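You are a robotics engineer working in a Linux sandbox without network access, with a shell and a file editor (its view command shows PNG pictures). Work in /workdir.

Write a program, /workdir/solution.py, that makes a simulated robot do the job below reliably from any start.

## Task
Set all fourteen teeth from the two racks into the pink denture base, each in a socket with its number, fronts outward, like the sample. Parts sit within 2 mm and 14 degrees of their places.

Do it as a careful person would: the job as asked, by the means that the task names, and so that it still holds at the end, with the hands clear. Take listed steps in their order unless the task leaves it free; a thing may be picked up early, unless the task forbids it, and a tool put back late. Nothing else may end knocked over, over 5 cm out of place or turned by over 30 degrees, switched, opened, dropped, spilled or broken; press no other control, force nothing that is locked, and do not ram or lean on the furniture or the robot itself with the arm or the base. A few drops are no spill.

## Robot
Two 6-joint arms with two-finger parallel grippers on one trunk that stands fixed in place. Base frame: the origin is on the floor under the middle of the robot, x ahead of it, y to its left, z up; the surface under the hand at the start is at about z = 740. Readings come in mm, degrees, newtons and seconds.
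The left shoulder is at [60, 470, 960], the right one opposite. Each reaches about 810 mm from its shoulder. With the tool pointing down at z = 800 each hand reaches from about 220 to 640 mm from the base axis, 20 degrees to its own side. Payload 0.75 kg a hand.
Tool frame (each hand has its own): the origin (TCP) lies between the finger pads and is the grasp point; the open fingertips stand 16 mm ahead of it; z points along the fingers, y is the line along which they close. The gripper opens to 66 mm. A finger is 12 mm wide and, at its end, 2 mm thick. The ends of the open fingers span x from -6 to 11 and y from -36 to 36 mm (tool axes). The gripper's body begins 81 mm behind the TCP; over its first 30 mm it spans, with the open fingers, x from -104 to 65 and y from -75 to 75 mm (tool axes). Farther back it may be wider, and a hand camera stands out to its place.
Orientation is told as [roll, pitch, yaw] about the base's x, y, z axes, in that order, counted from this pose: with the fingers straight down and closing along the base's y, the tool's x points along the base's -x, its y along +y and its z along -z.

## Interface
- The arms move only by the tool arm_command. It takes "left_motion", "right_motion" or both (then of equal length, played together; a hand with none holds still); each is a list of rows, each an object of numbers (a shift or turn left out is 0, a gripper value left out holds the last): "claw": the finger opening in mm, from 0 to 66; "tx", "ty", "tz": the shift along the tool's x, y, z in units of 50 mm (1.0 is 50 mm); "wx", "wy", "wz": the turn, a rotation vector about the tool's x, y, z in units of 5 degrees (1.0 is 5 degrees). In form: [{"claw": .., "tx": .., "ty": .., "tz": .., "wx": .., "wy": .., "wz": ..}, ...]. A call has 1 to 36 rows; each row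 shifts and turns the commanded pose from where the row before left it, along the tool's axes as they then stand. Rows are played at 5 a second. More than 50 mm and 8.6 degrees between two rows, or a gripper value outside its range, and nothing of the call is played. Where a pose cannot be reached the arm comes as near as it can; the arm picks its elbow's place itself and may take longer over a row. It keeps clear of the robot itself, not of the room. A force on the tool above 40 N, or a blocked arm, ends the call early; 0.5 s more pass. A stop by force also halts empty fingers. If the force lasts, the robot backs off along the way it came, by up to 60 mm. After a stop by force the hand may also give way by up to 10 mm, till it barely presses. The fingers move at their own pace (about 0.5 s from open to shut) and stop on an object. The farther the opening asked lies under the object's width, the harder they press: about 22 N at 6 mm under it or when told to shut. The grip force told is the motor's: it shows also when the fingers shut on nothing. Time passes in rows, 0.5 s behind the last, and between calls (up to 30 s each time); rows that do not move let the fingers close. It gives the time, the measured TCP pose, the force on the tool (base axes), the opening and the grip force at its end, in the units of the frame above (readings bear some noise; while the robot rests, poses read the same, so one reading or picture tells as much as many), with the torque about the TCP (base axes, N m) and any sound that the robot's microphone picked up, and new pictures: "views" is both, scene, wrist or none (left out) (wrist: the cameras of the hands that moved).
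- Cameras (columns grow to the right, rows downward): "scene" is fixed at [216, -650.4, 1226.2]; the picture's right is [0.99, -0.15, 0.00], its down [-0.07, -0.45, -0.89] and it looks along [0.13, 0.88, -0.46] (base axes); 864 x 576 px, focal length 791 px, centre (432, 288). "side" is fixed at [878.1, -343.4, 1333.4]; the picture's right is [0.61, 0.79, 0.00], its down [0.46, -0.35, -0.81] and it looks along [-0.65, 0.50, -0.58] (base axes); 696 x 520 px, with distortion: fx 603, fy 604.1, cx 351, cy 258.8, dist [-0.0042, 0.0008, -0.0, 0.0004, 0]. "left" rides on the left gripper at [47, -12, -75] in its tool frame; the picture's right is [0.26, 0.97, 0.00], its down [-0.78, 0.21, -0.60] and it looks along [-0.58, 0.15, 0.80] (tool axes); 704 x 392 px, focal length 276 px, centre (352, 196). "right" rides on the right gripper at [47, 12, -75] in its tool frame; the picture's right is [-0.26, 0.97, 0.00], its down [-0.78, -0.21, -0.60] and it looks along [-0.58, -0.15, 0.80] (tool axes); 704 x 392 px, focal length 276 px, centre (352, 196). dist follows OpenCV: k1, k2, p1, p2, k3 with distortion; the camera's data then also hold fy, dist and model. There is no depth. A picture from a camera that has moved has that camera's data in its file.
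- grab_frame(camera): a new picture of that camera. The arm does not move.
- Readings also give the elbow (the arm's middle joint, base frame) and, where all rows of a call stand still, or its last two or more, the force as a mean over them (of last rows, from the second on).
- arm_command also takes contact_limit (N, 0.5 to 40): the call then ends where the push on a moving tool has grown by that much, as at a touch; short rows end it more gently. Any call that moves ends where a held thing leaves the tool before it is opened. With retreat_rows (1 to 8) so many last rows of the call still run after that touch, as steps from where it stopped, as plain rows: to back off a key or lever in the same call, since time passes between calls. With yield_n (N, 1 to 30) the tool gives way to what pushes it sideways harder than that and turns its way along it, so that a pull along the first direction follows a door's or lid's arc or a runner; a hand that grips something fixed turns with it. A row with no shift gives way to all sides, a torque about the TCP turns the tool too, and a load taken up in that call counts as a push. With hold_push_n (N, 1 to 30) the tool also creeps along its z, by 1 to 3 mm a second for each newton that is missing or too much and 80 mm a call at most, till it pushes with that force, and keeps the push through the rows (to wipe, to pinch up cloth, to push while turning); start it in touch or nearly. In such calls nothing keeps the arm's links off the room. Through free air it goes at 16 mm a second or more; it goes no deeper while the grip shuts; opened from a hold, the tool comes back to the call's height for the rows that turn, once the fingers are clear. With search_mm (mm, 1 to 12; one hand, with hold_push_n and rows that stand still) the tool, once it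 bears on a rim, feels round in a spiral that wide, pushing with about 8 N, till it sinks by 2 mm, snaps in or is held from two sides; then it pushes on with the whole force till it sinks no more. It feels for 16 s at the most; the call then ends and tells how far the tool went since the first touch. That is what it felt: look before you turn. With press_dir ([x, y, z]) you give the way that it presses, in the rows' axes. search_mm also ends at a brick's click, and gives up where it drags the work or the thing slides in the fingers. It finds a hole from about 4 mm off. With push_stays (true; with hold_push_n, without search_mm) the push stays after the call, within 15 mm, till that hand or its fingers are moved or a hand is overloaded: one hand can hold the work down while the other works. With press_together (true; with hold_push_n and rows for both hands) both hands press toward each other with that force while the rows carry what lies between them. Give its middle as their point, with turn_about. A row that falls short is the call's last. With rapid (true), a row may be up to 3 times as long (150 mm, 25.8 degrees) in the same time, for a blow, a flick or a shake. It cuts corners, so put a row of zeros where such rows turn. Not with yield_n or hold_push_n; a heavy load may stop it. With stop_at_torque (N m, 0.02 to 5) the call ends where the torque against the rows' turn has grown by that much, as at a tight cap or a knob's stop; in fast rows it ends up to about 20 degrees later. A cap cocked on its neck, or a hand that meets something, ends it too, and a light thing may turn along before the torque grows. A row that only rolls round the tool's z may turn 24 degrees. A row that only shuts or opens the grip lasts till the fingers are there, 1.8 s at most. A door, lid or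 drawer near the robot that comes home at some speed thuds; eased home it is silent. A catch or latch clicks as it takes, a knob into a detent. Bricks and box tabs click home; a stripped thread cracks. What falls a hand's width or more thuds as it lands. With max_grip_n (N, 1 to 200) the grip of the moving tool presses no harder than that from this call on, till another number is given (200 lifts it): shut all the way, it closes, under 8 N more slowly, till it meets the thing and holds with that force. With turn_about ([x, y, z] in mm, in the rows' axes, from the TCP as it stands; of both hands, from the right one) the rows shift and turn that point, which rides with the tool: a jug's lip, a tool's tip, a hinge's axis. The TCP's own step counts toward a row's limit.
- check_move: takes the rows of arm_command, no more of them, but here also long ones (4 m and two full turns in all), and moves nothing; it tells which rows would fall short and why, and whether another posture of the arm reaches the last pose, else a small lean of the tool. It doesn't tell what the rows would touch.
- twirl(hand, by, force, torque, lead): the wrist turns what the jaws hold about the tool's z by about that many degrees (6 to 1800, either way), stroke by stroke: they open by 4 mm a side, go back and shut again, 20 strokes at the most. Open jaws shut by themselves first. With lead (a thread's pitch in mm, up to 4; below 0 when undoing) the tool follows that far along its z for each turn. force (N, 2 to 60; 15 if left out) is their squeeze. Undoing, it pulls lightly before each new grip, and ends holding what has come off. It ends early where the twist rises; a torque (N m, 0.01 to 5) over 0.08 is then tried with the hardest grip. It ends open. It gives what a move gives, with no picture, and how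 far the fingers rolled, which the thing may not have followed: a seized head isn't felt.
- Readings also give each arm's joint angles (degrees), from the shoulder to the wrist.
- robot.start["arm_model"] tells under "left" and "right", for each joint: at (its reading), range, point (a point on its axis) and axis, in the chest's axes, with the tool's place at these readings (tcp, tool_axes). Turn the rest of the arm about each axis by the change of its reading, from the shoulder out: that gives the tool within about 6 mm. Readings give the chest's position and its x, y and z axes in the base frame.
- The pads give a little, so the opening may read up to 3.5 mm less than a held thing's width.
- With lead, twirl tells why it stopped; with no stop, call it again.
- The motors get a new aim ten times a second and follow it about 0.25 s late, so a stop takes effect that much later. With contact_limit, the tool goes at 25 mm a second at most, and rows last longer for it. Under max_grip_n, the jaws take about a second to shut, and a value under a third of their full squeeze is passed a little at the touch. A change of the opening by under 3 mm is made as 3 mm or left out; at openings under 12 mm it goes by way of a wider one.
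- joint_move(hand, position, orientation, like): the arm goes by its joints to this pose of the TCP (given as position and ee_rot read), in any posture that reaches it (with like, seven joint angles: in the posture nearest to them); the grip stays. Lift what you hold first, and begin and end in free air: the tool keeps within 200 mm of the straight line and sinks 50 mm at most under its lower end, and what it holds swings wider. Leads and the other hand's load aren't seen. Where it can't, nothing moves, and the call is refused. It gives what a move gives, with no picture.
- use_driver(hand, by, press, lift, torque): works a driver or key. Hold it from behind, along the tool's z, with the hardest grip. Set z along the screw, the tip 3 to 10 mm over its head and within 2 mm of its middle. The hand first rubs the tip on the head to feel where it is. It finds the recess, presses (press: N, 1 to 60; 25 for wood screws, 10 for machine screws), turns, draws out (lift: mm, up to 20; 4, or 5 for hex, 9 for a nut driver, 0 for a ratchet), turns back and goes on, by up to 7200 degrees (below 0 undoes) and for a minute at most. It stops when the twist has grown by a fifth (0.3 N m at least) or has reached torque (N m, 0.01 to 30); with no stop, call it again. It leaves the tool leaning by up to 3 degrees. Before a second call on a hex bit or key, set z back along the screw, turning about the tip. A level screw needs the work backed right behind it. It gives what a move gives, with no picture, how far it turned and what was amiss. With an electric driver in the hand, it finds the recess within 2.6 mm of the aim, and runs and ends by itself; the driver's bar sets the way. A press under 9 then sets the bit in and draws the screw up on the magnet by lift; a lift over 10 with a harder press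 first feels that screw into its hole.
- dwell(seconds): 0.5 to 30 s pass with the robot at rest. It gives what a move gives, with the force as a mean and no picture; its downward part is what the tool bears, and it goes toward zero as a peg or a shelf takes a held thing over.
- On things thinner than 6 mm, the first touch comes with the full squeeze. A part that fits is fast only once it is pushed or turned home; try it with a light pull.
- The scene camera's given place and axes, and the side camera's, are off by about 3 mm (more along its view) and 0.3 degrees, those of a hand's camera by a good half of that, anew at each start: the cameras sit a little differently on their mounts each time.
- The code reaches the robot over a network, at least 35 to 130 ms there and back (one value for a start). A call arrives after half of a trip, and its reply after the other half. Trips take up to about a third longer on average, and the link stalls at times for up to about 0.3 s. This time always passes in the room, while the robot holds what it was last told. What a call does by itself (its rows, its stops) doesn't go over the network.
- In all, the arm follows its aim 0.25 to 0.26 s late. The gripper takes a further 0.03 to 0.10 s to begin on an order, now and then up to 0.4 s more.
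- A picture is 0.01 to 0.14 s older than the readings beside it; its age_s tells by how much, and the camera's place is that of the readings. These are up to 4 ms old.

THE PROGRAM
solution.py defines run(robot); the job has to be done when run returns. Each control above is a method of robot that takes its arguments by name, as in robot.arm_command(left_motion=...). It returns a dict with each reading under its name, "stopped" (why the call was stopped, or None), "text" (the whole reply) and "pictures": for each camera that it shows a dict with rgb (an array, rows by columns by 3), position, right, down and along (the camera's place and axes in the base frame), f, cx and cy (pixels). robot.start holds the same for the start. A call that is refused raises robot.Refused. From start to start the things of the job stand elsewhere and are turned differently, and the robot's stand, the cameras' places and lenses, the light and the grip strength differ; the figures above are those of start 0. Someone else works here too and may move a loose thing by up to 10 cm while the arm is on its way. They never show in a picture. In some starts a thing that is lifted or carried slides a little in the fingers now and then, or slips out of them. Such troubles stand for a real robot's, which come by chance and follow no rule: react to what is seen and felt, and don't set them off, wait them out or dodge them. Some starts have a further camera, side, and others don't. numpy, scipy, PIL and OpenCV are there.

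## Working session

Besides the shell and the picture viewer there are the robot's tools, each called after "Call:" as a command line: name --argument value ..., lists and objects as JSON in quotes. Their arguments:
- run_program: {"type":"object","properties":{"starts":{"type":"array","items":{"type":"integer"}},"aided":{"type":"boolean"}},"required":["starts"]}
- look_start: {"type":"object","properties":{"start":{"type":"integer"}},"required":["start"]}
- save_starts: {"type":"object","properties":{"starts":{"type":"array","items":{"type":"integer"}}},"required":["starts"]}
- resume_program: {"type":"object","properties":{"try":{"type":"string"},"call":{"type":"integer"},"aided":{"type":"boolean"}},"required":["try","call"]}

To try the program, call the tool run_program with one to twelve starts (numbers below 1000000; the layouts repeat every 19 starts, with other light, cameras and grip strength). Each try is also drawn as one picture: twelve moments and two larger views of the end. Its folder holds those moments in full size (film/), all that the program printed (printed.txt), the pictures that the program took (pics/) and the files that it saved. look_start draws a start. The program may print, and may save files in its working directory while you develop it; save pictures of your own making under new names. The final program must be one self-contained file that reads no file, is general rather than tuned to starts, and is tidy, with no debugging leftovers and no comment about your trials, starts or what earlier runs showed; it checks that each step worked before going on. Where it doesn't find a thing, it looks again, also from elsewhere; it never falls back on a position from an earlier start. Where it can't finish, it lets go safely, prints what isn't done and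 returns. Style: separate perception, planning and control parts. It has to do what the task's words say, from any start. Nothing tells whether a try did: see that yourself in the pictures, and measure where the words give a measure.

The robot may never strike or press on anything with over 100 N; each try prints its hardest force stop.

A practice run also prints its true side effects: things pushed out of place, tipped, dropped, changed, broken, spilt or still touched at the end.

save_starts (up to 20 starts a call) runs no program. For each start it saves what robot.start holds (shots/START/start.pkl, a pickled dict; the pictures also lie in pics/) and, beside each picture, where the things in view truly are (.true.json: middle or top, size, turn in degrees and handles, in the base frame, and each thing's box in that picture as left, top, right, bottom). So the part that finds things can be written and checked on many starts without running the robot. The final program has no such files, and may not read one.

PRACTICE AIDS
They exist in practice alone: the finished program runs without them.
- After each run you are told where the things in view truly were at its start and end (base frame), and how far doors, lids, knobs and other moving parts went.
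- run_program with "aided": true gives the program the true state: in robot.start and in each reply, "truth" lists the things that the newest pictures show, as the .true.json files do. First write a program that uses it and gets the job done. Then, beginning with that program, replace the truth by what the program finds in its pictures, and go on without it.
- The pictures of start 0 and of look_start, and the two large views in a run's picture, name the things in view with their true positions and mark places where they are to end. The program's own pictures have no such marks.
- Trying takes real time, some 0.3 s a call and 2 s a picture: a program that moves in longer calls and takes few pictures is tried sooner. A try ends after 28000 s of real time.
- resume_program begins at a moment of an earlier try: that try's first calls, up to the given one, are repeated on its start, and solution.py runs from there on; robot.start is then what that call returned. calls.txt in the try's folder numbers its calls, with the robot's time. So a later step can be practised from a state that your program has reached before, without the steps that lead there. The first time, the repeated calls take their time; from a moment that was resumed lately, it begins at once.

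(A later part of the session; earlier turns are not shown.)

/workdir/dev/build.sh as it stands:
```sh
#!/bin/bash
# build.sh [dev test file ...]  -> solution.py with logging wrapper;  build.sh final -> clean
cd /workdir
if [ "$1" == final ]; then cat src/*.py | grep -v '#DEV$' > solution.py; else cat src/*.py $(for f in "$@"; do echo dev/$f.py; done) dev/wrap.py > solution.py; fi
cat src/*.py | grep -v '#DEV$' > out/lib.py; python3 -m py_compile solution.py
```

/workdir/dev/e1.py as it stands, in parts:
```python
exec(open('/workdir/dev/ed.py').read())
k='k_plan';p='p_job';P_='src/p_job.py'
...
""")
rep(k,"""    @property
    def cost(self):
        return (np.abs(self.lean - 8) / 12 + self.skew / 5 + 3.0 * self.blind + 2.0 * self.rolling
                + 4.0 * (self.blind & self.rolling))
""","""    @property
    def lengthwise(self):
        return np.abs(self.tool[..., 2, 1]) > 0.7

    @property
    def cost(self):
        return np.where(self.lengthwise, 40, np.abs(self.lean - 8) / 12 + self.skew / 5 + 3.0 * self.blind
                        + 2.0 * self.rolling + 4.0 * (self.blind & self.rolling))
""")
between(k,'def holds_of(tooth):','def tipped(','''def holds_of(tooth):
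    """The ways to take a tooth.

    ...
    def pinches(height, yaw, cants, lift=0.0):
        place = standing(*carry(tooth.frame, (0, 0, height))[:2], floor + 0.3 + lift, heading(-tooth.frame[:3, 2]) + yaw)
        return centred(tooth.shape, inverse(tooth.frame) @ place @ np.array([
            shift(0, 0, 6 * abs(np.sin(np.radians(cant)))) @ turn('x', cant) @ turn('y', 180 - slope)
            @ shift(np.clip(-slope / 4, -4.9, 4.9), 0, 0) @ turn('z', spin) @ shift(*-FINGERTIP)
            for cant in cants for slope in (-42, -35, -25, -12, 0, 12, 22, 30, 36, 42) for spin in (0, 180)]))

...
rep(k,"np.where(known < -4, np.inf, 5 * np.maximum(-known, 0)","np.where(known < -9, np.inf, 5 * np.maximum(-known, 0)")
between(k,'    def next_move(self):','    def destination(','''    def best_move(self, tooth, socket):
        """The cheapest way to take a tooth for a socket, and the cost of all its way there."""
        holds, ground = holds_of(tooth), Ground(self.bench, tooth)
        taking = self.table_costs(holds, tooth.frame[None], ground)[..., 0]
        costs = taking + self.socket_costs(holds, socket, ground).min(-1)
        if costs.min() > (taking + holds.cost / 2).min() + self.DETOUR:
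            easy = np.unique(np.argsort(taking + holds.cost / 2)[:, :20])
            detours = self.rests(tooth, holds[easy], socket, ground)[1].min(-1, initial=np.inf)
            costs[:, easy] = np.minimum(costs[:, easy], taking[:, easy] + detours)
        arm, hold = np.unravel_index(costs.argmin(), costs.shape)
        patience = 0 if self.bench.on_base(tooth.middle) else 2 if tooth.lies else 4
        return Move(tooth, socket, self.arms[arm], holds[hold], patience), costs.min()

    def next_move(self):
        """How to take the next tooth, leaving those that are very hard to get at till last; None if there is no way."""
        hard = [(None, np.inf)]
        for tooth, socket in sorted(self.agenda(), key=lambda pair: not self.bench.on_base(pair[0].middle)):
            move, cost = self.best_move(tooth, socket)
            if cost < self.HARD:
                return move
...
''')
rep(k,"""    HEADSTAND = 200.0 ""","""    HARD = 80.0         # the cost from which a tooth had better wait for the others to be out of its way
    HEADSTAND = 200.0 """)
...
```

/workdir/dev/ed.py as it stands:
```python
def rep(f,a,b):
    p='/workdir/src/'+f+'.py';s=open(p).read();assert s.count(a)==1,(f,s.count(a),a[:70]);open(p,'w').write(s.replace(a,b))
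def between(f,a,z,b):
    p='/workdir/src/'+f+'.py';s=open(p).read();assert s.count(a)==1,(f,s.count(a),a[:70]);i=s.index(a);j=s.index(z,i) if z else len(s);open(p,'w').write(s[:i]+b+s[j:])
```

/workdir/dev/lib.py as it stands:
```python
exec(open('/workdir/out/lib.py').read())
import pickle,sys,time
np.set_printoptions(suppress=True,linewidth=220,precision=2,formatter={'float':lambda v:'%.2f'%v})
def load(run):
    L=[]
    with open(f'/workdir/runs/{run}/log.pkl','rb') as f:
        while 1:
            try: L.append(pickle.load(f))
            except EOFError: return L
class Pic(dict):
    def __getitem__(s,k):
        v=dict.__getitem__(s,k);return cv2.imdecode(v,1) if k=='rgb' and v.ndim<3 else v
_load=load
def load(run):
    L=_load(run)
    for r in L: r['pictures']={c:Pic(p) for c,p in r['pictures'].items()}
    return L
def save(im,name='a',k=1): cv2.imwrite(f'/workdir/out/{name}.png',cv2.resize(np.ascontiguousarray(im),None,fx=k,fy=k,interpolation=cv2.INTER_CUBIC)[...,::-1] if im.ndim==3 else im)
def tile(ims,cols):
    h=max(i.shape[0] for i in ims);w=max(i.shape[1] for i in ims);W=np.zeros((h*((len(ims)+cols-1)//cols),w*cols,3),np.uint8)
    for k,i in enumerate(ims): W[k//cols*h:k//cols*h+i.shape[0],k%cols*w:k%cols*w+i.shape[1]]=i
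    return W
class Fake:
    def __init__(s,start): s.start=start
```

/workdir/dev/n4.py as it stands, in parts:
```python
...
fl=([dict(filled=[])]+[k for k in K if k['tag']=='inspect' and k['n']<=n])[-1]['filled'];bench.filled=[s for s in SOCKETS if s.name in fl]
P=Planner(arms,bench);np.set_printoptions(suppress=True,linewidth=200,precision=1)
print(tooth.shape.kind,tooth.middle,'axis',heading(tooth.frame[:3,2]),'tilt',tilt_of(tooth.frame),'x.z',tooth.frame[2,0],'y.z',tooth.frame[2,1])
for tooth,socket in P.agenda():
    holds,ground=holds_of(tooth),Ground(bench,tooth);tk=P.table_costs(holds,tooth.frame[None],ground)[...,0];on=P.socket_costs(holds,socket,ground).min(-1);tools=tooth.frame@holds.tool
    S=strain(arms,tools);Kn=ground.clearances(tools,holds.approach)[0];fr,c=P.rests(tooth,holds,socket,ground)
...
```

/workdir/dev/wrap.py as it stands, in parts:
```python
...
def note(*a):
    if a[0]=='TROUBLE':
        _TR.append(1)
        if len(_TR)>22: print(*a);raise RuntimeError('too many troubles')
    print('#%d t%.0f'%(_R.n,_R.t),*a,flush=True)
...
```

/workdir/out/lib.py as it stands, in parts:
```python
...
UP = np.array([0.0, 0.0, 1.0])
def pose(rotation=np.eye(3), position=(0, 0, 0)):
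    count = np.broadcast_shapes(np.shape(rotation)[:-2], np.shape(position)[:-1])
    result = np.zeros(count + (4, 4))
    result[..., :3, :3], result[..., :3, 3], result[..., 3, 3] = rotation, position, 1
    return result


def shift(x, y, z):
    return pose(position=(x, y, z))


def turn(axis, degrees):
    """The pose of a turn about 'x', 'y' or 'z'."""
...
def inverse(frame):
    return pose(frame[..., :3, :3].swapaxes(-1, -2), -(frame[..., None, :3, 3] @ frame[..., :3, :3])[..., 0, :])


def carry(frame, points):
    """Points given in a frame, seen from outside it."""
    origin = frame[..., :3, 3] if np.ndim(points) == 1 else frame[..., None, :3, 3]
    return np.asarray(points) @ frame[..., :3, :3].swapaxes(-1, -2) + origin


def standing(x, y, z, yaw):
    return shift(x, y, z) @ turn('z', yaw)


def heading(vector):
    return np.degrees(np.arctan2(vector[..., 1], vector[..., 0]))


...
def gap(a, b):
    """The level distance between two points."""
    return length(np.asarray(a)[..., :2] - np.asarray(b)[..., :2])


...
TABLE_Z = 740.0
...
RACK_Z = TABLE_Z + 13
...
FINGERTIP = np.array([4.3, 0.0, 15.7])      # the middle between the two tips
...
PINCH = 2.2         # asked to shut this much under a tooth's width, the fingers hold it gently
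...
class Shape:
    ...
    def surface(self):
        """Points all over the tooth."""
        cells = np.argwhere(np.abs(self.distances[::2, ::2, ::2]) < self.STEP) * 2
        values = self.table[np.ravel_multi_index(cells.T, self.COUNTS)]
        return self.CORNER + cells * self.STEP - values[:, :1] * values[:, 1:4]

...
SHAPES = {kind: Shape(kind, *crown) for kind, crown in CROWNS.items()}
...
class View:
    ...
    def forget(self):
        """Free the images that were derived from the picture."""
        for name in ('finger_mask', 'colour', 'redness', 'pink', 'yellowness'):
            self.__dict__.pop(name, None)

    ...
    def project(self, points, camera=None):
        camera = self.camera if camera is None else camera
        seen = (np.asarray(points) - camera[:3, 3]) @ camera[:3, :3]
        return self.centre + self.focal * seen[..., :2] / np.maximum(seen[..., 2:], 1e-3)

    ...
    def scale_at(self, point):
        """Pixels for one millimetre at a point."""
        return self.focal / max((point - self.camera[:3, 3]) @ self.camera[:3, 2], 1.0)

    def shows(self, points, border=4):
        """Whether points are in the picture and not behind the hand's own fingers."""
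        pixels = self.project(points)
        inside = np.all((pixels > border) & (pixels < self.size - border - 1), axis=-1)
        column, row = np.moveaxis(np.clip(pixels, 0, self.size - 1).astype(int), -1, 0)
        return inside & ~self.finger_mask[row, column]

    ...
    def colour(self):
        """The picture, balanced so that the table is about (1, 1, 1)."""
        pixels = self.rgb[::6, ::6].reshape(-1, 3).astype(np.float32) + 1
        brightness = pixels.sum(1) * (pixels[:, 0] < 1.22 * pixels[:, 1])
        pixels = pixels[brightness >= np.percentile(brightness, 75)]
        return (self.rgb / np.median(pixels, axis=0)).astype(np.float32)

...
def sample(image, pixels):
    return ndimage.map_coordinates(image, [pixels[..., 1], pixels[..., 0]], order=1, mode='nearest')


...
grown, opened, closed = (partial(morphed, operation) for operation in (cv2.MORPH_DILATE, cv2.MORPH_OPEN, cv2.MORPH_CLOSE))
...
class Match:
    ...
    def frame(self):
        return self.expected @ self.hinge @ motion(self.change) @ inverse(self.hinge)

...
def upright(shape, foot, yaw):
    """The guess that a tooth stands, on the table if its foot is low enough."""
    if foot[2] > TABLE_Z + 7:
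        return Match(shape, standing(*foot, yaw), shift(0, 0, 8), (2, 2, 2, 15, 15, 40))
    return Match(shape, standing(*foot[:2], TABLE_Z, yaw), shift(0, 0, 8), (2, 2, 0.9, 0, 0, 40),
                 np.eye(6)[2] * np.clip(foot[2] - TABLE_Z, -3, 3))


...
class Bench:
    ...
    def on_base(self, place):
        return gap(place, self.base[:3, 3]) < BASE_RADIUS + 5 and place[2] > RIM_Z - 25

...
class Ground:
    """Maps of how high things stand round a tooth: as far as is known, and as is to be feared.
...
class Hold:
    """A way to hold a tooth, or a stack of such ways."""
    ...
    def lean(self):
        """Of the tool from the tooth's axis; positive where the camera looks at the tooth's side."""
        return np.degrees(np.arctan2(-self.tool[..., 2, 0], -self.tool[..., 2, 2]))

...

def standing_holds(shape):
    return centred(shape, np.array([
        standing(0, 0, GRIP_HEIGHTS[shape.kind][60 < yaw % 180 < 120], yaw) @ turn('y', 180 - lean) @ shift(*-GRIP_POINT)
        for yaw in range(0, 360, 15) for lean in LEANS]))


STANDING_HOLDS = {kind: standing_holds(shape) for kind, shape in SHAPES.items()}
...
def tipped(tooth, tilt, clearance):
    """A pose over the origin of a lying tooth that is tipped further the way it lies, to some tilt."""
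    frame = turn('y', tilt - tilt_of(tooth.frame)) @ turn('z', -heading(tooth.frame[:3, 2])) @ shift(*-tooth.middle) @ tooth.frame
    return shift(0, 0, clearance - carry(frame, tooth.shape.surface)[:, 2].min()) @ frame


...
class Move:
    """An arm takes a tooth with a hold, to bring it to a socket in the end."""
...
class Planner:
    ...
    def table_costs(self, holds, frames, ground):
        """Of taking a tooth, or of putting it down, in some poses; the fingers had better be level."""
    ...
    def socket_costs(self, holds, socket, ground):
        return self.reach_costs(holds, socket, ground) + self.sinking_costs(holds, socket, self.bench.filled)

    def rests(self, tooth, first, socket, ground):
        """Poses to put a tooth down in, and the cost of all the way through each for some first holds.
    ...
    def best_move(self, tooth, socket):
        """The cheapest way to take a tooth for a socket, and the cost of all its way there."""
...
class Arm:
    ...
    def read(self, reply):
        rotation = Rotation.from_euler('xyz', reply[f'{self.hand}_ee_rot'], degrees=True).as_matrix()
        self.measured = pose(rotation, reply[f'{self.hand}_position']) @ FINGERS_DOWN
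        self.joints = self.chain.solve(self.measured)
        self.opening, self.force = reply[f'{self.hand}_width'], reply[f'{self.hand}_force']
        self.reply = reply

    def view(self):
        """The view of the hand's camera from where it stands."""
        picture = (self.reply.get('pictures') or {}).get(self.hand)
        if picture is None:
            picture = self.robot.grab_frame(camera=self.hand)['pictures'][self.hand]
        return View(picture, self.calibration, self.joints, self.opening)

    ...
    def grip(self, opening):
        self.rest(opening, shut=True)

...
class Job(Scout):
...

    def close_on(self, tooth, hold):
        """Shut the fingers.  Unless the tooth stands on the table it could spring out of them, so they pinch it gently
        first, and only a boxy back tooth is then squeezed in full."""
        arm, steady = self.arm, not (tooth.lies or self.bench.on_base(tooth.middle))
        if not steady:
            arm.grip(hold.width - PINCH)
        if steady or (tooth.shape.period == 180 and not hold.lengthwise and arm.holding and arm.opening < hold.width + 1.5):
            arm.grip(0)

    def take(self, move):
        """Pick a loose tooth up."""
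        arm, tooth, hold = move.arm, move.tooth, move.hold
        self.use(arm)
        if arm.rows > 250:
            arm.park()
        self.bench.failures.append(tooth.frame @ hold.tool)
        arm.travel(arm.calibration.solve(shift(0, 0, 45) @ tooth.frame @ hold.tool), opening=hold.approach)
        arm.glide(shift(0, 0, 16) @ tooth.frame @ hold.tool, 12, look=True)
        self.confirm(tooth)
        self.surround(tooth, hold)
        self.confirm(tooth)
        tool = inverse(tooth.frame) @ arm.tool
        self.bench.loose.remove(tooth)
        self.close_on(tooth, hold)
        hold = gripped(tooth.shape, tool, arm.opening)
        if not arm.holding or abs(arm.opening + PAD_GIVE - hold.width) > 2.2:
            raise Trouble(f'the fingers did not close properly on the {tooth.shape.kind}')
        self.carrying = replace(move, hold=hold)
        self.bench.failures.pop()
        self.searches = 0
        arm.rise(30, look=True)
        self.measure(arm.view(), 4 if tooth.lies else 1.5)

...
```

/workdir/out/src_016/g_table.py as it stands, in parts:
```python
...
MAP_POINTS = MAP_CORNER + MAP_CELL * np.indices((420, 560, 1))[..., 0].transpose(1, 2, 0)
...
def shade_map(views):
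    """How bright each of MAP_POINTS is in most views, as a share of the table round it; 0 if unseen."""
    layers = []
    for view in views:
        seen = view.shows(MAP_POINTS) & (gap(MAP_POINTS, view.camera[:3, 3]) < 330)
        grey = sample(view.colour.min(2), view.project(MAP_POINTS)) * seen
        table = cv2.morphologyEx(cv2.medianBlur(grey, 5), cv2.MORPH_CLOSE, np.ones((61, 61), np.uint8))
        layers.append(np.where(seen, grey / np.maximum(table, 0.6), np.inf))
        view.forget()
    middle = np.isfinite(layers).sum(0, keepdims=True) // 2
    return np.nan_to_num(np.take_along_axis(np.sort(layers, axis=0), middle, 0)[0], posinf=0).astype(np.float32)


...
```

View /workdir/out/a.png

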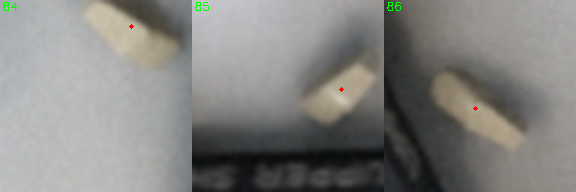

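```bash
cd /workdir; export OMP_NUM_THREADS=1; cat > dev/e2.py <<'E'
exec(open('/workdir/dev/ed.py').read())
k='k_plan';p='p_job'
between(k,"    @property\n    def lengthwise","def standing_holds",'''    @property
    def cost(self):
        return (np.abs(self.lean - 8) / 12 + self.skew / 5 + 3.0 * self.blind + 2.0 * self.rolling
                + 4.0 * (self.blind & self.rolling))


def centred(shape, tools):
    """Holds with some tool poses shifted so that the tooth is midway between the fingers."""
    beside, across, ahead = np.moveaxis(carry(inverse(tools), shape.surface[::3]) - FINGERTIP, -1, 0)
    between = (ahead < 0) & (np.abs(beside) < 5.3 - 0.28 * ahead)
    low, high = across.min(-1, initial=99, where=between), across.max(-1, initial=-99, where=between)
    return Hold(shape, tools @ pose(position=np.outer(low + high, (0, 0.5, 0))), high - low)


''')
between(k,'def holds_of(tooth):','def tipped(','''def pinches(tooth, height, yaw=0, cants=(0,), lift=0.0):
    """Holds on a lying tooth at some height along it, with the fingertips right down at what it lies on."""
    floor = max(carry(tooth.frame, tooth.shape.surface)[:, 2].min(), TABLE_Z)
    place = standing(*carry(tooth.frame, (0, 0, height))[:2], floor + 0.3 + lift, heading(-tooth.frame[:3, 2]) + yaw)
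    return centred(tooth.shape, inverse(tooth.frame) @ place @ np.array([
        shift(0, 0, 6 * abs(np.sin(np.radians(cant)))) @ turn('x', cant) @ turn('y', 180 - slope)
        @ shift(np.clip(-slope / 4, -4.9, 4.9), 0, 0) @ turn('z', spin) @ shift(*-FINGERTIP)
        for cant in cants for slope in (-42, -35, -25, -12, 0, 12, 22, 30, 36, 42) for spin in (0, 180)]))


def holds_of(tooth):
    """The ways to take a tooth.  A lying one is pinched across its thickest part; fingers that would miss that part
    if they stayed a little high are no way."""
    if not tooth.lies:
        return STANDING_HOLDS[tooth.shape.kind]
    on_its_side = tooth.shape.period == 360 and abs(tooth.frame[2, 0]) > 0.6
    holds, high = (pinches(tooth, 10.3 if on_its_side else 12.5, 0, (0, -12, 12, -22, 22), lift) for lift in (0, 1.5))
    missed = np.ptp(carry(inverse(holds.tool), tooth.shape.surface[::3])[..., 1], axis=-1) - high.width
    return holds[missed <= missed.min() + 0.15]


def makeshift_holds(tooth):
    """Ways to get a lying tooth out of a corner: by its root, or from end to end."""
    holds, high = (pinches(tooth, 3.5, lift=lift) + pinches(tooth, 8, 90, lift=lift) for lift in (0, 1.2))
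    return holds[high.width > np.maximum(holds.width - 1, 2.5)]


''')
between(k,'    def best_move(self','    def next_move(self','''    def best_move(self, tooth, socket):
        """The cheapest way to take a tooth for a socket, and the cost of all its way there."""
        holds, ground = holds_of(tooth), Ground(self.bench, tooth)
        taking = self.table_costs(holds, tooth.frame[None], ground)[..., 0]
        patience = 0 if self.bench.on_base(tooth.middle) else 2 if tooth.lies else 4
        if tooth.lies and taking.min() > self.CORNERED:
            others = makeshift_holds(tooth)
            costs = self.table_costs(others, tooth.frame[None], ground)[..., 0] + self.CORNERED
            if costs.min(initial=np.inf) < taking.min():
                holds, taking, patience = others, costs, 0
        costs = taking + (self.socket_costs(holds, socket, ground).min(-1) if patience else np.inf)
        if costs.min() > (taking + holds.cost / 2).min() + self.DETOUR:
            easy = np.unique(np.argsort(taking + holds.cost / 2)[:, :20])
            detours = self.rests(tooth, holds[easy], socket, ground)[1].min(-1, initial=np.inf)
            costs[:, easy] = np.minimum(costs[:, easy], taking[:, easy] + detours)
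        arm, hold = np.unravel_index(costs.argmin(), costs.shape)
        return Move(tooth, socket, self.arms[arm], holds[hold], patience), costs.min()

''')
rep(k,"""    HARD = 80.0 ""","""    CORNERED = 14.0     # the cost of taking a lying tooth from which a makeshift hold is better
    HARD = 80.0 """)
between(p,"    def close_on(self","    def take(self",'''    def close_on(self, move):
        """Shut the fingers.  Unless the tooth stands on the table it could spring out of them, so they pinch it gently
        first, and only a boxy back tooth that may go straight to its socket is then squeezed in full."""
        arm, tooth, width = self.arm, move.tooth, move.hold.width
        steady = not (tooth.lies or self.bench.on_base(tooth.middle))
        if not steady:
            arm.grip(width - PINCH)
            note('pinched', arm.opening, '%.1f' % arm.claw, arm.reply[f'{arm.hand}_grasp_force'])  #DEV
        if steady or (tooth.shape.period == 180 and move.patience and arm.holding and arm.opening < width + 1.5):
            arm.grip(0)

''')
rep(p,"self.close_on(tooth, hold)","self.close_on(move)")
rep(p,"""        for view in views:
            view.forget()
        if tooth:""","""        for view in views:
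            bench.racks = trim_racks(bench.racks, view, place)
            view.forget()
        if tooth:""")
open('/workdir/src/g_table.py','a').write('''def trim_racks(racks, view, place):
    """A mask of the racks, less the parts near a place through which a close view shows the table."""
    cells = racks & (gap(MAP_POINTS, place) < 45)
    if cells.any():
        points = MAP_POINTS[cells] + np.array([0, RACK_Z - TABLE_Z])[:, None, None] * UP
        grey = opened(cv2.GaussianBlur(view.colour.min(2), (0, 0), 1), round(4 * view.scale_at(place)))
        cells[cells] = (view.shows(points) & (sample(grey, view.project(points)) > 0.42)).any(0)
    return racks & ~cells


''')
E
python3 dev/e2.py; tail -c 700 src/g_table.py | head -5; dev/build.sh; sed -i "s/^P=Planner/for v in next(k for k in K if k['tag']=='examine' and k['n']==n)['v']: bench.racks=trim_racks(bench.racks,v(),tooth.middle)\nP=Planner/; s/holds,ground=holds_of(tooth),/holds,ground=holds_of(tooth)+makeshift_holds(tooth),/" dev/n4.py; for a in "016_start1901 825" "016_start12 86"; do python3 dev/n4.py $a | cut -c1-130 | grep -v 'take \[inf inf\]'; done
```

```text
0 < span < 200:
            cv2.fillConvexPoly(racks, cv2.convexHull(outline), 1)
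    return racks > 0, closed(opened((shade < 0.86) & (grown(racks, 6) == 0), 3), 12) > 0


canine [454.9 -96.  743. ] axis 149.68974308845577 tilt 79.90739759204301 x.z -0.9836189672419289 y.z -0.0422469557987784
lean -105 tilt  25 cant   0 w 6.8 strain [inf 0.9] clear 0.3 take [inf 7.7] direct [inf inf] rest [51.2 55.2]
lean  105 tilt  25 cant  -0 w 6.8 strain [inf 0.5] clear 0.3 take [inf 9.9] direct [inf inf] rest [48.8 51.6]
lean  -92 tilt  12 cant   0 w 6.8 strain [inf  0.] clear -0.1 take [inf 3.9] direct [inf inf] rest [49.5 50.5]
lean   92 tilt  12 cant  -0 w 6.8 strain [inf  0.] clear -0.1 take [inf 3.9] direct [inf inf] rest [48.3 47.9]
lean  -80 tilt   0 cant   0 w 6.8 strain [inf  0.] clear 0.3 take [inf  0.] direct [inf inf] rest [48.4 47.3]
lean   80 tilt   0 cant  -0 w 6.8 strain [inf  0.] clear 0.3 take [inf  0.] direct [inf inf] rest [47.2 46.7]
lean  -68 tilt  12 cant   0 w 6.8 strain [inf  0.] clear -0.1 take [inf 0.5] direct [inf inf] rest [48.4 47.3]
lean   68 tilt  12 cant   0 w 6.8 strain [inf  0.] clear -0.1 take [inf 0.6] direct [inf inf] rest [47.8 46.8]
lean  -58 tilt  22 cant   0 w 6.8 strain [inf  0.] clear 0.3 take [inf  0.] direct [inf inf] rest [47.5 46.4]
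lean   58 tilt  22 cant   0 w 6.8 strain [inf  0.] clear -0.2 take [inf 0.9] direct [inf inf] rest [46.8 45.7]
lean  -50 tilt  30 cant   0 w 6.8 strain [inf  0.] clear -0.7 take [inf 3.7] direct [inf inf] rest [47.  46.1]
lean   50 tilt  30 cant   0 w 6.8 strain [inf  0.] clear -1.8 take [inf 9.2] direct [inf inf] rest [34.9 34.5]
lean  -44 tilt  36 cant   0 w 6.8 strain [inf  0.] clear -1.9 take [inf 9.6] direct [inf inf] rest [39.4 39.4]
lean   44 tilt  36 cant   0 w 6.8 strain [1.7 0. ] clear -3.2 take [18.4 16. ] direct [inf inf] rest [33.7 33.7]
lean  -38 tilt  42 cant   0 w 6.8 strain [0.4 0. ] clear -3.2 take [16.7 16.2] direct [inf inf] rest [37.6 37.6]
lean   38 tilt  42 cant   0 w 6.8 strain [0.1 0. ] clear -4.7 take [23.6 23.4] direct [inf inf] rest [33.4 33.4]
lean  -80 tilt  12 cant -12 w 6.9 strain [inf 3.8] clear -0.3 take [ inf 17.3] direct [inf inf] rest [60.2 59.5]
lean   80 tilt  12 cant  12 w 6.9 strain [inf  3.] clear -0.3 take [ inf 15.7] direct [inf inf] rest [58.9 58.9]
lean  -68 tilt  17 cant -12 w 6.9 strain [inf 1.2] clear -0.7 take [ inf 14.9] direct [inf inf] rest [62.8 61. ]
lean   68 tilt  17 cant  12 w 6.9 strain [inf 0.9] clear -0.7 take [ inf 14.5] direct [inf inf] rest [64.1 60.5]
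lean  -58 tilt  25 cant -12 w 6.9 strain [inf 0.4] clear -0.3 take [ inf 11.5] direct [inf inf] rest [61.5 58.6]
lean   58 tilt  25 cant  12 w 6.9 strain [inf 0.2] clear -0.3 take [ inf 11.5] direct [inf inf] rest [60.2 58.1]
lean  -50 tilt  32 cant -12 w 6.9 strain [2.7 0.1] clear -0.3 take [14.8 11. ] direct [inf inf] rest [61.  58.3]
lean   50 tilt  32 cant  12 w 6.9 strain [1.3 0. ] clear -0.4 take [13.1 11.3] direct [inf inf] rest [37.6 37.6]
lean  -44 tilt  38 cant -12 w 6.9 strain [0.3 0. ] clear -0.3 take [11.3 11. ] direct [inf inf] rest [41.5 41.5]
lean   44 tilt  38 cant  12 w 6.9 strain [0.1 0. ] clear -0.4 take [11.4 11.3] direct [inf inf] rest [36.5 36.5]
lean  -38 tilt  43 cant -12 w 6.9 strain [0.9 0. ] clear -0.3 take [12.1 10.9] direct [inf inf] rest [40.4 40.4]
lean   38 tilt  43 cant  12 w 6.9 strain [1.2 0. ] clear -1.8 take [20.6 19.1] direct [inf inf] rest [36.2 36.2]
lean  -92 tilt  17 cant  12 w 7.1 strain [inf  0.] clear -0.6 take [ inf 12.4] direct [inf inf] rest [61. 61.]
lean   92 tilt  17 cant -12 w 7.1 strain [inf  0.] clear -2.4 take [ inf 21.6] direct [inf inf] rest [60.2 60.2]
lean  -80 tilt  12 cant  12 w 7.1 strain [inf  0.] clear -0.2 take [ inf 10.3] direct [inf inf] rest [58.6 58.4]
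lean   80 tilt  12 cant -12 w 7.1 strain [inf  0.] clear -0.2 take [ inf 10.3] direct [inf inf] rest [58.  57.7]
lean  -68 tilt  17 cant  12 w 7.0 strain [inf  0.] clear -0.5 take [ inf 12.2] direct [inf inf] rest [62.  59.8]
lean   68 tilt  17 cant -12 w 7.0 strain [inf  0.] clear -1.0 take [ inf 14.4] direct [inf inf] rest [62.4 59.3]
lean -105 tilt  25 cant   0 w 6.8 strain [inf 1.4] clear 0.3 take [inf 8.4] direct [inf inf] rest [51.7 55.2]
lean  105 tilt  25 cant  -0 w 6.8 strain [inf 0.9] clear 0.3 take [ inf 10.4] direct [inf inf] rest [49.  55.7]
lean  -92 tilt  12 cant   0 w 6.8 strain [inf  0.] clear -0.1 take [inf 3.9] direct [inf inf] rest [49.5 50.2]
lean   92 tilt  12 cant  -0 w 6.8 strain [inf  0.] clear -0.1 take [inf 4.9] direct [inf inf] rest [47.7 48. ]
lean  -80 tilt   0 cant   0 w 6.5 strain [inf  0.] clear 0.3 take [inf  0.] direct [inf inf] rest [48.4 47.5]
lean   80 tilt   0 cant  -0 w 6.5 strain [inf  0.] clear 0.3 take [inf  0.] direct [inf inf] rest [46.9 46.7]
lean  -68 tilt  12 cant   0 w 5.7 strain [inf  0.] clear -0.1 take [inf 0.5] direct [inf inf] rest [48.1 47.3]
lean   68 tilt  12 cant   0 w 5.7 strain [inf  0.] clear -0.1 take [inf 0.6] direct [inf inf] rest [47.8 46.8]
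lean  -58 tilt  22 cant   0 w 5.5 strain [inf  0.] clear 0.3 take [inf  0.] direct [inf inf] rest [47.5 46.4]
lean   58 tilt  22 cant   0 w 5.5 strain [inf  0.] clear 0.3 take [inf  0.] direct [inf inf] rest [46.8 45.7]
lean  -50 tilt  30 cant   0 w 5.6 strain [inf  0.] clear 0.3 take [inf  0.] direct [inf inf] rest [47.1 46.1]
lean   50 tilt  30 cant   0 w 5.6 strain [inf  0.] clear 0.3 take [inf  0.] direct [inf inf] rest [46.3 45.4]
lean  -44 tilt  36 cant   0 w 6.2 strain [inf  0.] clear 0.3 take [inf  0.] direct [inf inf] rest [50.1 49.3]
lean   44 tilt  36 cant   0 w 6.2 strain [inf  0.] clear 0.3 take [inf  0.] direct [inf inf] rest [46.  45.2]
lean  -38 tilt  42 cant   0 w 6.6 strain [1.1 0. ] clear 0.3 take [1.5 0. ] direct [inf inf] rest [49.9 49.1]
lean   38 tilt  42 cant   0 w 6.6 strain [0.5 0. ] clear 0.2 take [0.7 0. ] direct [inf inf] rest [45.7 44.9]
lean   12 tilt  12 cant   0 w 17.7 strain [inf  0.] clear -7.8 take [ inf 38.8] direct [inf inf] rest [43.6 43.4]
lean  -12 tilt  12 cant   0 w 17.7 strain [inf  0.] clear -7.9 take [ inf 39.7] direct [inf inf] rest [45.8 45.6]
lean   22 tilt  22 cant   0 w 17.7 strain [inf 0.1] clear -4.5 take [ inf 22.4] direct [inf inf] rest [43.2 43.3]
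lean  -22 tilt  22 cant   0 w 17.7 strain [inf 0.2] clear -8.2 take [ inf 45.4] direct [inf inf] rest [45.6 45.8]
lean   30 tilt  30 cant   0 w 17.7 strain [inf 1.8] clear -8.4 take [inf 44.] direct [inf inf] rest [43.6 44.1]
('right', np.float64(49.90739759204301), np.float64(6.8481072956269555))
2.0
...................................................
...................................................
...................................................
...................................................
...................................................
...................................................
...................................................
...................................................
...................................................
..........................T........................
..........................TT.......................
.........................TT.T......................
........................TT.T.......................
.......................TTTTT.......................
......................TTTT.T.......................
......................TT.TT........................
......................TTTT.........................
......................TTT..........................
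...................................................
####...........................................##..
####...........................................####
####...........................................####
########.........#............................#####
##############################.......##...#########
#############################........##....########
#############################........##....########
#############################........##....########
#############################........##....########
###########################.........##.....########
central incisor [541.9 221.2 742.1] axis -28.861240222872652 tilt 104.86141260747463 x.z -0.0844647368589725 y.z -0.96285136016624
lean  130 tilt  25 cant  -0 w 6.0 strain [0.6 inf] clear 0.3 take [ 6. inf] direct [inf inf] rest [inf inf]
lean  117 tilt  12 cant  -0 w 6.9 strain [ 0. inf] clear -0.1 take [0.5 inf] direct [inf inf] rest [inf inf]
lean  105 tilt   0 cant  -0 w 6.2 strain [ 0. inf] clear 0.3 take [ 0. inf] direct [inf inf] rest [inf inf]
lean   93 tilt  12 cant  -0 w 5.6 strain [2.9 inf] clear -0.1 take [5.1 inf] direct [inf inf] rest [inf inf]
lean -168 tilt  12 cant  -0 w 16.9 strain [ 0. inf] clear -7.8 take [41.7  inf] direct [inf inf] rest [inf inf]
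lean  168 tilt  12 cant   0 w 16.9 strain [ 0. inf] clear -7.9 take [43.1  inf] direct [inf inf] rest [inf inf]
lean -158 tilt  22 cant  -0 w 16.9 strain [ 0. inf] clear -7.9 take [44. inf] direct [inf inf] rest [inf inf]
lean  158 tilt  22 cant   0 w 16.9 strain [ 0. inf] clear -8.2 take [46.4  inf] direct [inf inf] rest [inf inf]
lean -150 tilt  30 cant  -0 w 16.9 strain [ 0. inf] clear -8.4 take [48.5  inf] direct [inf inf] rest [inf inf]
lean  150 tilt  30 cant   0 w 16.9 strain [ 0. inf] clear -8.8 take [51.7  inf] direct [inf inf] rest [inf inf]
lean -144 tilt  36 cant  -0 w 16.9 strain [ 0. inf] clear -8.8 take [52.3  inf] direct [inf inf] rest [inf inf]
None
2.0
###################################################
##################################################.
###########################################..##....
#######################################............
####################################...............
################################...................
############################.......................
#########################..........................
####################...............................
##################.................................
.#############............T........................
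...#######...............TTT.......................
..........................TTT......................
........................TTTTT......................
........................TT.T.......................
........................TTTT.......................
.......................TTTT........................
.......................TTT.........................
........................T..........................
...................................................
...................................................
...................................................
...................................................
...................................................
...................................................
...................................................
...................................................
...................................................
...................................................
```

```bash
cd /workdir; export OMP_NUM_THREADS=1; cat > dev/n6.py <<'E'
exec(open('/workdir/dev/kv.py').read())
np.set_printoptions(suppress=True,linewidth=200,formatter={'float':lambda v:'%4.1f'%v})
for kind,rolls in (('central incisor',(0,90,180)),('lateral incisor',(0,90,180)),('canine',(0,90,180)),('premolar',(0,90)),('molar',(0,90))):
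  sh=SHAPES[kind]
  for roll in rolls:
    # resting tilt: lowest centre
    best=min(((carry(f:=turn('y',t)@turn('z',roll),(0,0,10))[2]-carry(f,sh.surface)[:,2].min(),t) for t in range(70,116)));f=turn('y',best[1])@turn('z',roll);f=shift(0,0,740-carry(f,sh.surface)[:,2].min())@f
    m=upright(sh,(0,0,0),0);m.expected=f
    side=sh.period==360 and abs(f[2,0])>.6
    print(kind,roll,'tilt',best[1],'side',side)
    for h in (10.3 if side else 12.5,3.5):
      a,b=pinches(m,h),pinches(m,h,lift=1.5);full=np.ptp(carry(inverse(a.tool),sh.surface[::3])[...,1],axis=-1)[0]
      print('  h',h,'full %.1f'%full,'w',a.width[1::2],'high',b.width[1::2])
print(a.lean[1::2])
E
python3 dev/n6.py
```

```text
central incisor 0 tilt 83 side True
  h 10.3 full 5.6 w [ 5.6  5.6  5.5  5.6  5.6  5.6  5.6  5.6  5.6  5.5] high [ 5.5  5.5  5.5  5.6  5.6  5.6  5.5  5.5  5.5  5.5]
  h 3.5 full 5.6 w [ 5.1  5.4  5.6  5.6  5.6  5.1  4.9  5.1  5.4  5.5] high [ 4.8  4.9  5.4  5.5  5.6  5.0  4.6  4.8  4.9  5.1]
central incisor 90 tilt 92 side False
  h 12.5 full 7.1 w [ 7.1  7.1  7.1  7.1  7.1  7.1  7.1  7.1  7.1  7.1] high [ 7.0  7.0  7.0  7.1  7.1  7.1  7.1  7.1  7.1  7.1]
  h 3.5 full 7.1 w [ 4.9  5.7  6.1  6.8  6.1  5.3  4.7  5.2  5.7  6.0] high [ 4.1  4.1  5.3  6.3  6.1  4.7  4.2  4.2  4.2  5.1]
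central incisor 180 tilt 83 side True
  h 10.3 full 5.6 w [ 5.6  5.6  5.5  5.6  5.6  5.6  5.6  5.6  5.6  5.5] high [ 5.5  5.5  5.5  5.6  5.6  5.6  5.5  5.5  5.5  5.4]
  h 3.5 full 5.6 w [ 5.0  5.4  5.6  5.6  5.6  5.0  5.0  5.0  5.4  5.5] high [ 4.8  4.8  5.3  5.5  5.6  5.0  4.8  4.8  5.0  5.0]
lateral incisor 0 tilt 85 side True
  h 10.3 full 5.9 w [ 5.9  5.9  5.9  5.9  5.9  5.9  5.9  5.9  5.9  5.9] high [ 5.8  5.8  5.6  5.9  5.8  5.8  5.8  5.8  5.6  5.6]
  h 3.5 full 5.9 w [ 4.4  4.9  5.7  5.9  5.9  4.8  4.2  4.4  4.9  5.3] high [ 3.8  3.9  4.2  5.5  5.8  4.2  3.8  3.8  3.9  4.4]
lateral incisor 90 tilt 95 side False
  h 12.5 full 5.4 w [ 5.4  5.4  5.4  5.4  5.4  5.4  5.4  5.4  5.4  5.4] high [ 5.3  5.3  5.2  5.3  5.4  5.4  5.3  5.3  5.3  5.3]
  h 3.5 full 5.4 w [ 3.7  4.2  4.8  5.1  4.7  4.0  3.6  3.9  4.2  4.6] high [ 3.0  3.1  4.2  4.8  4.6  3.7  3.1  3.1  3.3  4.1]
lateral incisor 180 tilt 85 side True
  h 10.3 full 5.9 w [ 5.9  5.9  5.9  5.9  5.9  5.9  5.9  5.9  5.9  5.9] high [ 5.8  5.8  5.4  5.9  5.8  5.8  5.8  5.8  5.4  5.4]
  h 3.5 full 5.9 w [ 4.3  4.6  5.5  5.9  5.9  4.5  3.9  4.3  4.6  5.4] high [ 3.7  3.8  4.2  5.5  5.8  4.3  3.7  3.9  3.9  4.1]
canine 0 tilt 81 side True
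  h 10.3 full 6.9 w [ 6.9  6.9  6.9  6.9  6.9  6.9  6.9  6.9  6.9  6.9] high [ 6.9  6.9  6.9  6.9  6.9  6.9  6.9  6.9  6.8  6.8]
  h 3.5 full 6.9 w [ 5.6  5.9  6.6  6.9  6.6  5.6  5.3  5.6  5.9  6.2] high [ 5.2  5.3  5.7  6.6  6.4  5.6  5.2  5.3  5.3  5.6]
canine 90 tilt 81 side False
  h 12.5 full 6.5 w [ 6.5  6.5  6.5  6.5  6.5  6.5  6.5  6.5  6.5  6.5] high [ 6.5  6.5  6.5  6.5  6.5  6.5  6.5  6.5  6.5  6.5]
  h 3.5 full 6.5 w [ 4.7  5.3  6.2  6.5  6.0  5.0  3.6  4.8  5.3  5.8] high [ 3.1  4.0  5.3  6.2  6.0  3.6  3.1  3.2  4.0  4.8]
canine 180 tilt 81 side True
  h 10.3 full 6.9 w [ 6.9  6.9  6.9  6.9  6.9  6.9  6.9  6.9  6.9  6.9] high [ 6.9  6.9  6.9  6.9  6.9  6.9  6.9  6.9  6.9  6.9]
  h 3.5 full 6.9 w [ 5.5  5.8  6.7  6.9  6.6  5.7  5.5  5.5  5.8  6.4] high [ 5.3  5.3  5.8  6.7  6.0  5.5  5.0  5.3  5.3  5.5]
premolar 0 tilt 84 side False
  h 12.5 full 8.2 w [ 8.2  8.2  8.2  8.2  8.2  8.2  8.2  8.2  8.2  8.2] high [ 8.2  8.2  8.2  8.2  8.2  8.2  8.2  8.2  8.2  8.2]
  h 3.5 full 8.2 w [ 6.1  6.5  8.0  8.2  7.9  6.2  6.1  6.1  6.5  7.6] high [ 5.7  5.9  6.2  8.0  7.5  6.1  5.7  5.8  6.1  6.1]
premolar 90 tilt 80 side False
  h 12.5 full 5.9 w [ 5.9  5.9  5.9  5.9  5.9  5.9  5.9  5.9  5.9  5.9] high [ 5.9  5.9  5.9  5.9  5.9  5.9  5.9  5.9  5.9  5.9]
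  h 3.5 full 5.9 w [ 5.1  5.7  5.9  5.9  5.8  5.1  4.1  5.1  5.6  5.8] high [ 3.9  5.0  5.7  5.9  5.7  4.1  3.6  4.1  5.0  5.4]
molar 0 tilt 79 side False
  h 12.5 full 9.8 w [ 9.8  9.8  9.8  9.8  9.8  9.8  9.8  9.8  9.8  9.8] high [ 9.8  9.8  9.8  9.8  9.8  9.8  9.8  9.8  9.8  9.8]
  h 3.5 full 9.8 w [ 9.3  9.7  9.8  9.8  9.6  8.9  8.0  9.3  9.7  9.8] high [ 8.0  9.2  9.7  9.8  9.6  8.0  7.5  8.3  9.2  9.4]
molar 90 tilt 79 side False
  h 12.5 full 9.0 w [ 9.0  9.0  9.0  9.0  9.0  9.0  9.0  9.0  9.0  9.0] high [ 9.0  9.0  9.0  9.0  9.0  9.0  9.0  9.0  9.0  9.0]
  h 3.5 full 9.0 w [ 8.7  8.9  9.0  9.0  8.9  8.3  8.1  8.7  8.9  9.0] high [ 8.1  8.6  9.0  9.0  8.9  8.0  7.0  8.1  8.6  8.9]
[121.0 114.0 104.0 91.0 79.0 67.0 57.0 49.0 43.0 37.0]
```

```bash
cd /workdir; export OMP_NUM_THREADS=1; cat > dev/e3.py <<'E'
exec(open('/workdir/dev/ed.py').read())
rep('k_plan',"missed.min() + 0.15","missed.min() + 0.35")
rep('k_plan',"pinches(tooth, 3.5, lift=lift)","pinches(tooth, 3, lift=lift)")
rep('g_table',"    return racks & ~cells\n","    return racks & (closed(racks & ~cells, 7) > 0)\n")
E
python3 dev/e3.py; dev/build.sh; cat >> dev/n4.py <<'E'
a,b=pinches(tooth,12.5),pinches(tooth,12.5,lift=1.5);print(a.lean[1::2],a.width[1::2],b.width[1::2],sep='\n')
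E
for a in "016_start12 86" "015_start12 86"; do python3 dev/n4.py $a | cut -c1-130 | grep -v 'take \[inf inf\]\|^[.#T]*$'; done; grep -n "examined central.*tilt 10" runs/01[35]_start12/out.txt | head
```

```text
central incisor [541.9 221.2 742.1] axis -28.861240222872652 tilt 104.86141260747463 x.z -0.0844647368589725 y.z -0.96285136016624
lean  130 tilt  25 cant  -0 w 6.0 strain [0.6 inf] clear 0.3 take [ 6. inf] direct [inf inf] rest [57.8 57.8]
lean  117 tilt  12 cant  -0 w 6.8 strain [ 0. inf] clear -0.1 take [0.5 inf] direct [inf inf] rest [57.2 57.2]
lean  105 tilt   0 cant  -0 w 6.1 strain [ 0. inf] clear 0.3 take [ 0. inf] direct [inf inf] rest [56.7 57.9]
lean   93 tilt  12 cant  -0 w 5.3 strain [2.8 inf] clear -0.1 take [4.9 inf] direct [inf inf] rest [56.2 59.2]
lean -168 tilt  12 cant  -0 w 16.9 strain [ 0. inf] clear -7.8 take [41.7  inf] direct [inf inf] rest [60. 63.]
lean  168 tilt  12 cant   0 w 16.9 strain [ 0. inf] clear -7.9 take [43.1  inf] direct [inf inf] rest [59.4 64.3]
lean -158 tilt  22 cant  -0 w 16.9 strain [ 0. inf] clear -7.9 take [44. inf] direct [inf inf] rest [59.7 65.1]
lean  158 tilt  22 cant   0 w 16.9 strain [ 0. inf] clear -8.2 take [46.4  inf] direct [inf inf] rest [59.1 63.6]
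lean -150 tilt  30 cant  -0 w 16.9 strain [ 0. inf] clear -8.4 take [48.5  inf] direct [inf inf] rest [59.4 63.9]
lean  150 tilt  30 cant   0 w 16.9 strain [ 0. inf] clear -8.8 take [51.7  inf] direct [inf inf] rest [61.9 64.2]
lean -144 tilt  36 cant  -0 w 16.9 strain [ 0. inf] clear -8.8 take [52.3  inf] direct [inf inf] rest [59.1 73.1]
('left', np.float64(104.86141260747462), np.float64(6.096417196456083))
2.0
[146.9 139.9 129.9 116.9 104.9  92.9  82.9  74.9  68.9  62.9]
[7.1 7.1 7.1 7.1 7.1 7.1 7.1 7.1 7.1 7.1]
[6.9 6.9 7.  7.1 7.1 7.1 7.  7.1 7.1 7.1]
central incisor [542.5 220.9 742.4] axis -30.18933573194212 tilt 104.86804947367406 x.z -0.11075676844918185 y.z -0.96015234651617
lean  130 tilt  25 cant  -0 w 6.1 strain [0.6 inf] clear 0.3 take [ 6. inf] direct [inf inf] rest [58. 58.]
lean  117 tilt  12 cant  -0 w 6.8 strain [ 0. inf] clear -0.1 take [0.5 inf] direct [inf inf] rest [57.4 57.4]
lean  105 tilt   0 cant   0 w 6.3 strain [ 0. inf] clear 0.3 take [ 0. inf] direct [inf inf] rest [56.9 56.9]
lean   93 tilt  12 cant   0 w 5.6 strain [2.9 inf] clear -0.1 take [ 5. inf] direct [inf inf] rest [56.4 57.1]
lean -158 tilt  22 cant   0 w 16.9 strain [ 0. inf] clear -7.9 take [44. inf] direct [inf inf] rest [60.  59.8]
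lean  158 tilt  22 cant   0 w 16.9 strain [ 0. inf] clear -8.2 take [46.4  inf] direct [inf inf] rest [59.4 63.4]
lean -150 tilt  30 cant   0 w 16.9 strain [ 0. inf] clear -8.4 take [48.5  inf] direct [inf inf] rest [59.7 59.5]
lean  150 tilt  30 cant   0 w 16.9 strain [ 0. inf] clear -8.8 take [51.7  inf] direct [inf inf] rest [62.2 64.7]
lean -144 tilt  36 cant   0 w 16.9 strain [0.1 inf] clear -8.8 take [52.3  inf] direct [inf inf] rest [59.4 59.3]
('left', np.float64(104.86804947367406), np.float64(6.268060296764414))
2.0
[146.9 139.9 129.9 116.9 104.9  92.9  82.9  74.9  68.9  62.9]
[7.1 7.1 7.1 7.1 7.1 7.1 7.1 7.1 7.1 7.1]
[7.  7.  7.1 7.1 7.1 7.1 7.1 7.1 7.1 7.1]
runs/013_start12/out.txt:34:#89 t350 examined central incisor [542.0 221.2 742.8] yaw -118 tilt 106 3 u 0.12 lead 1.30 dz -6.7 | TRUE central d[-5.0 1.8 0.2] yaw -118 tilt 108
runs/013_start12/out.txt:282:#524 t1293 examined central incisor [541.4 220.6 742.0] yaw -114 tilt 107 5 u 0.13 lead 1.31 dz -7.2 | TRUE central d[-4.4 2.4 1.0] yaw -118 tilt 108
runs/015_start12/out.txt:32:#86 t294 examined central incisor [542.5 220.9 742.4] yaw -114 tilt 105 3 u 0.15 lead 1.43 dz -6.4 | TRUE central d[-5.5 2.1 0.6] yaw -118 tilt 108
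```

```bash
cd /workdir; ls; wc -l src/*.py; cat dev/build.sh; ls runs | tail -20
```

```text
__pycache__
dev
old
out
pics
runs
shots
solution.py
src
start0
   159 src/a_head.py
    96 src/b_parts.py
   117 src/bb_teeth.py
   232 src/c_view.py
   187 src/d_base.py
    80 src/e_spot.py
   355 src/f_fit.py
    95 src/f_seat.py
    48 src/g_table.py
   497 src/k_plan.py
   205 src/m_arm.py
   126 src/n_survey.py
   463 src/p_job.py
  2660 total
#!/bin/bash
# build.sh [dev test file ...]  -> solution.py with logging wrapper;  build.sh final -> clean
cd /workdir
if [ "$1" == final ]; then cat src/*.py | grep -v '#DEV$' > solution.py; else cat src/*.py $(for f in "$@"; do echo dev/$f.py; done) dev/wrap.py > solution.py; fi
cat src/*.py | grep -v '#DEV$' > out/lib.py; python3 -m py_compile solution.py
013_start6
013_start7
014_start10
014_start11
014_start17
014_start3
014_start5
014_start9
015_start10
015_start12
015_start13
015_start3
015_start8
015_start9
016_start12
016_start1901
016_start1906
016_start3
016_start3802
016_start3807
```

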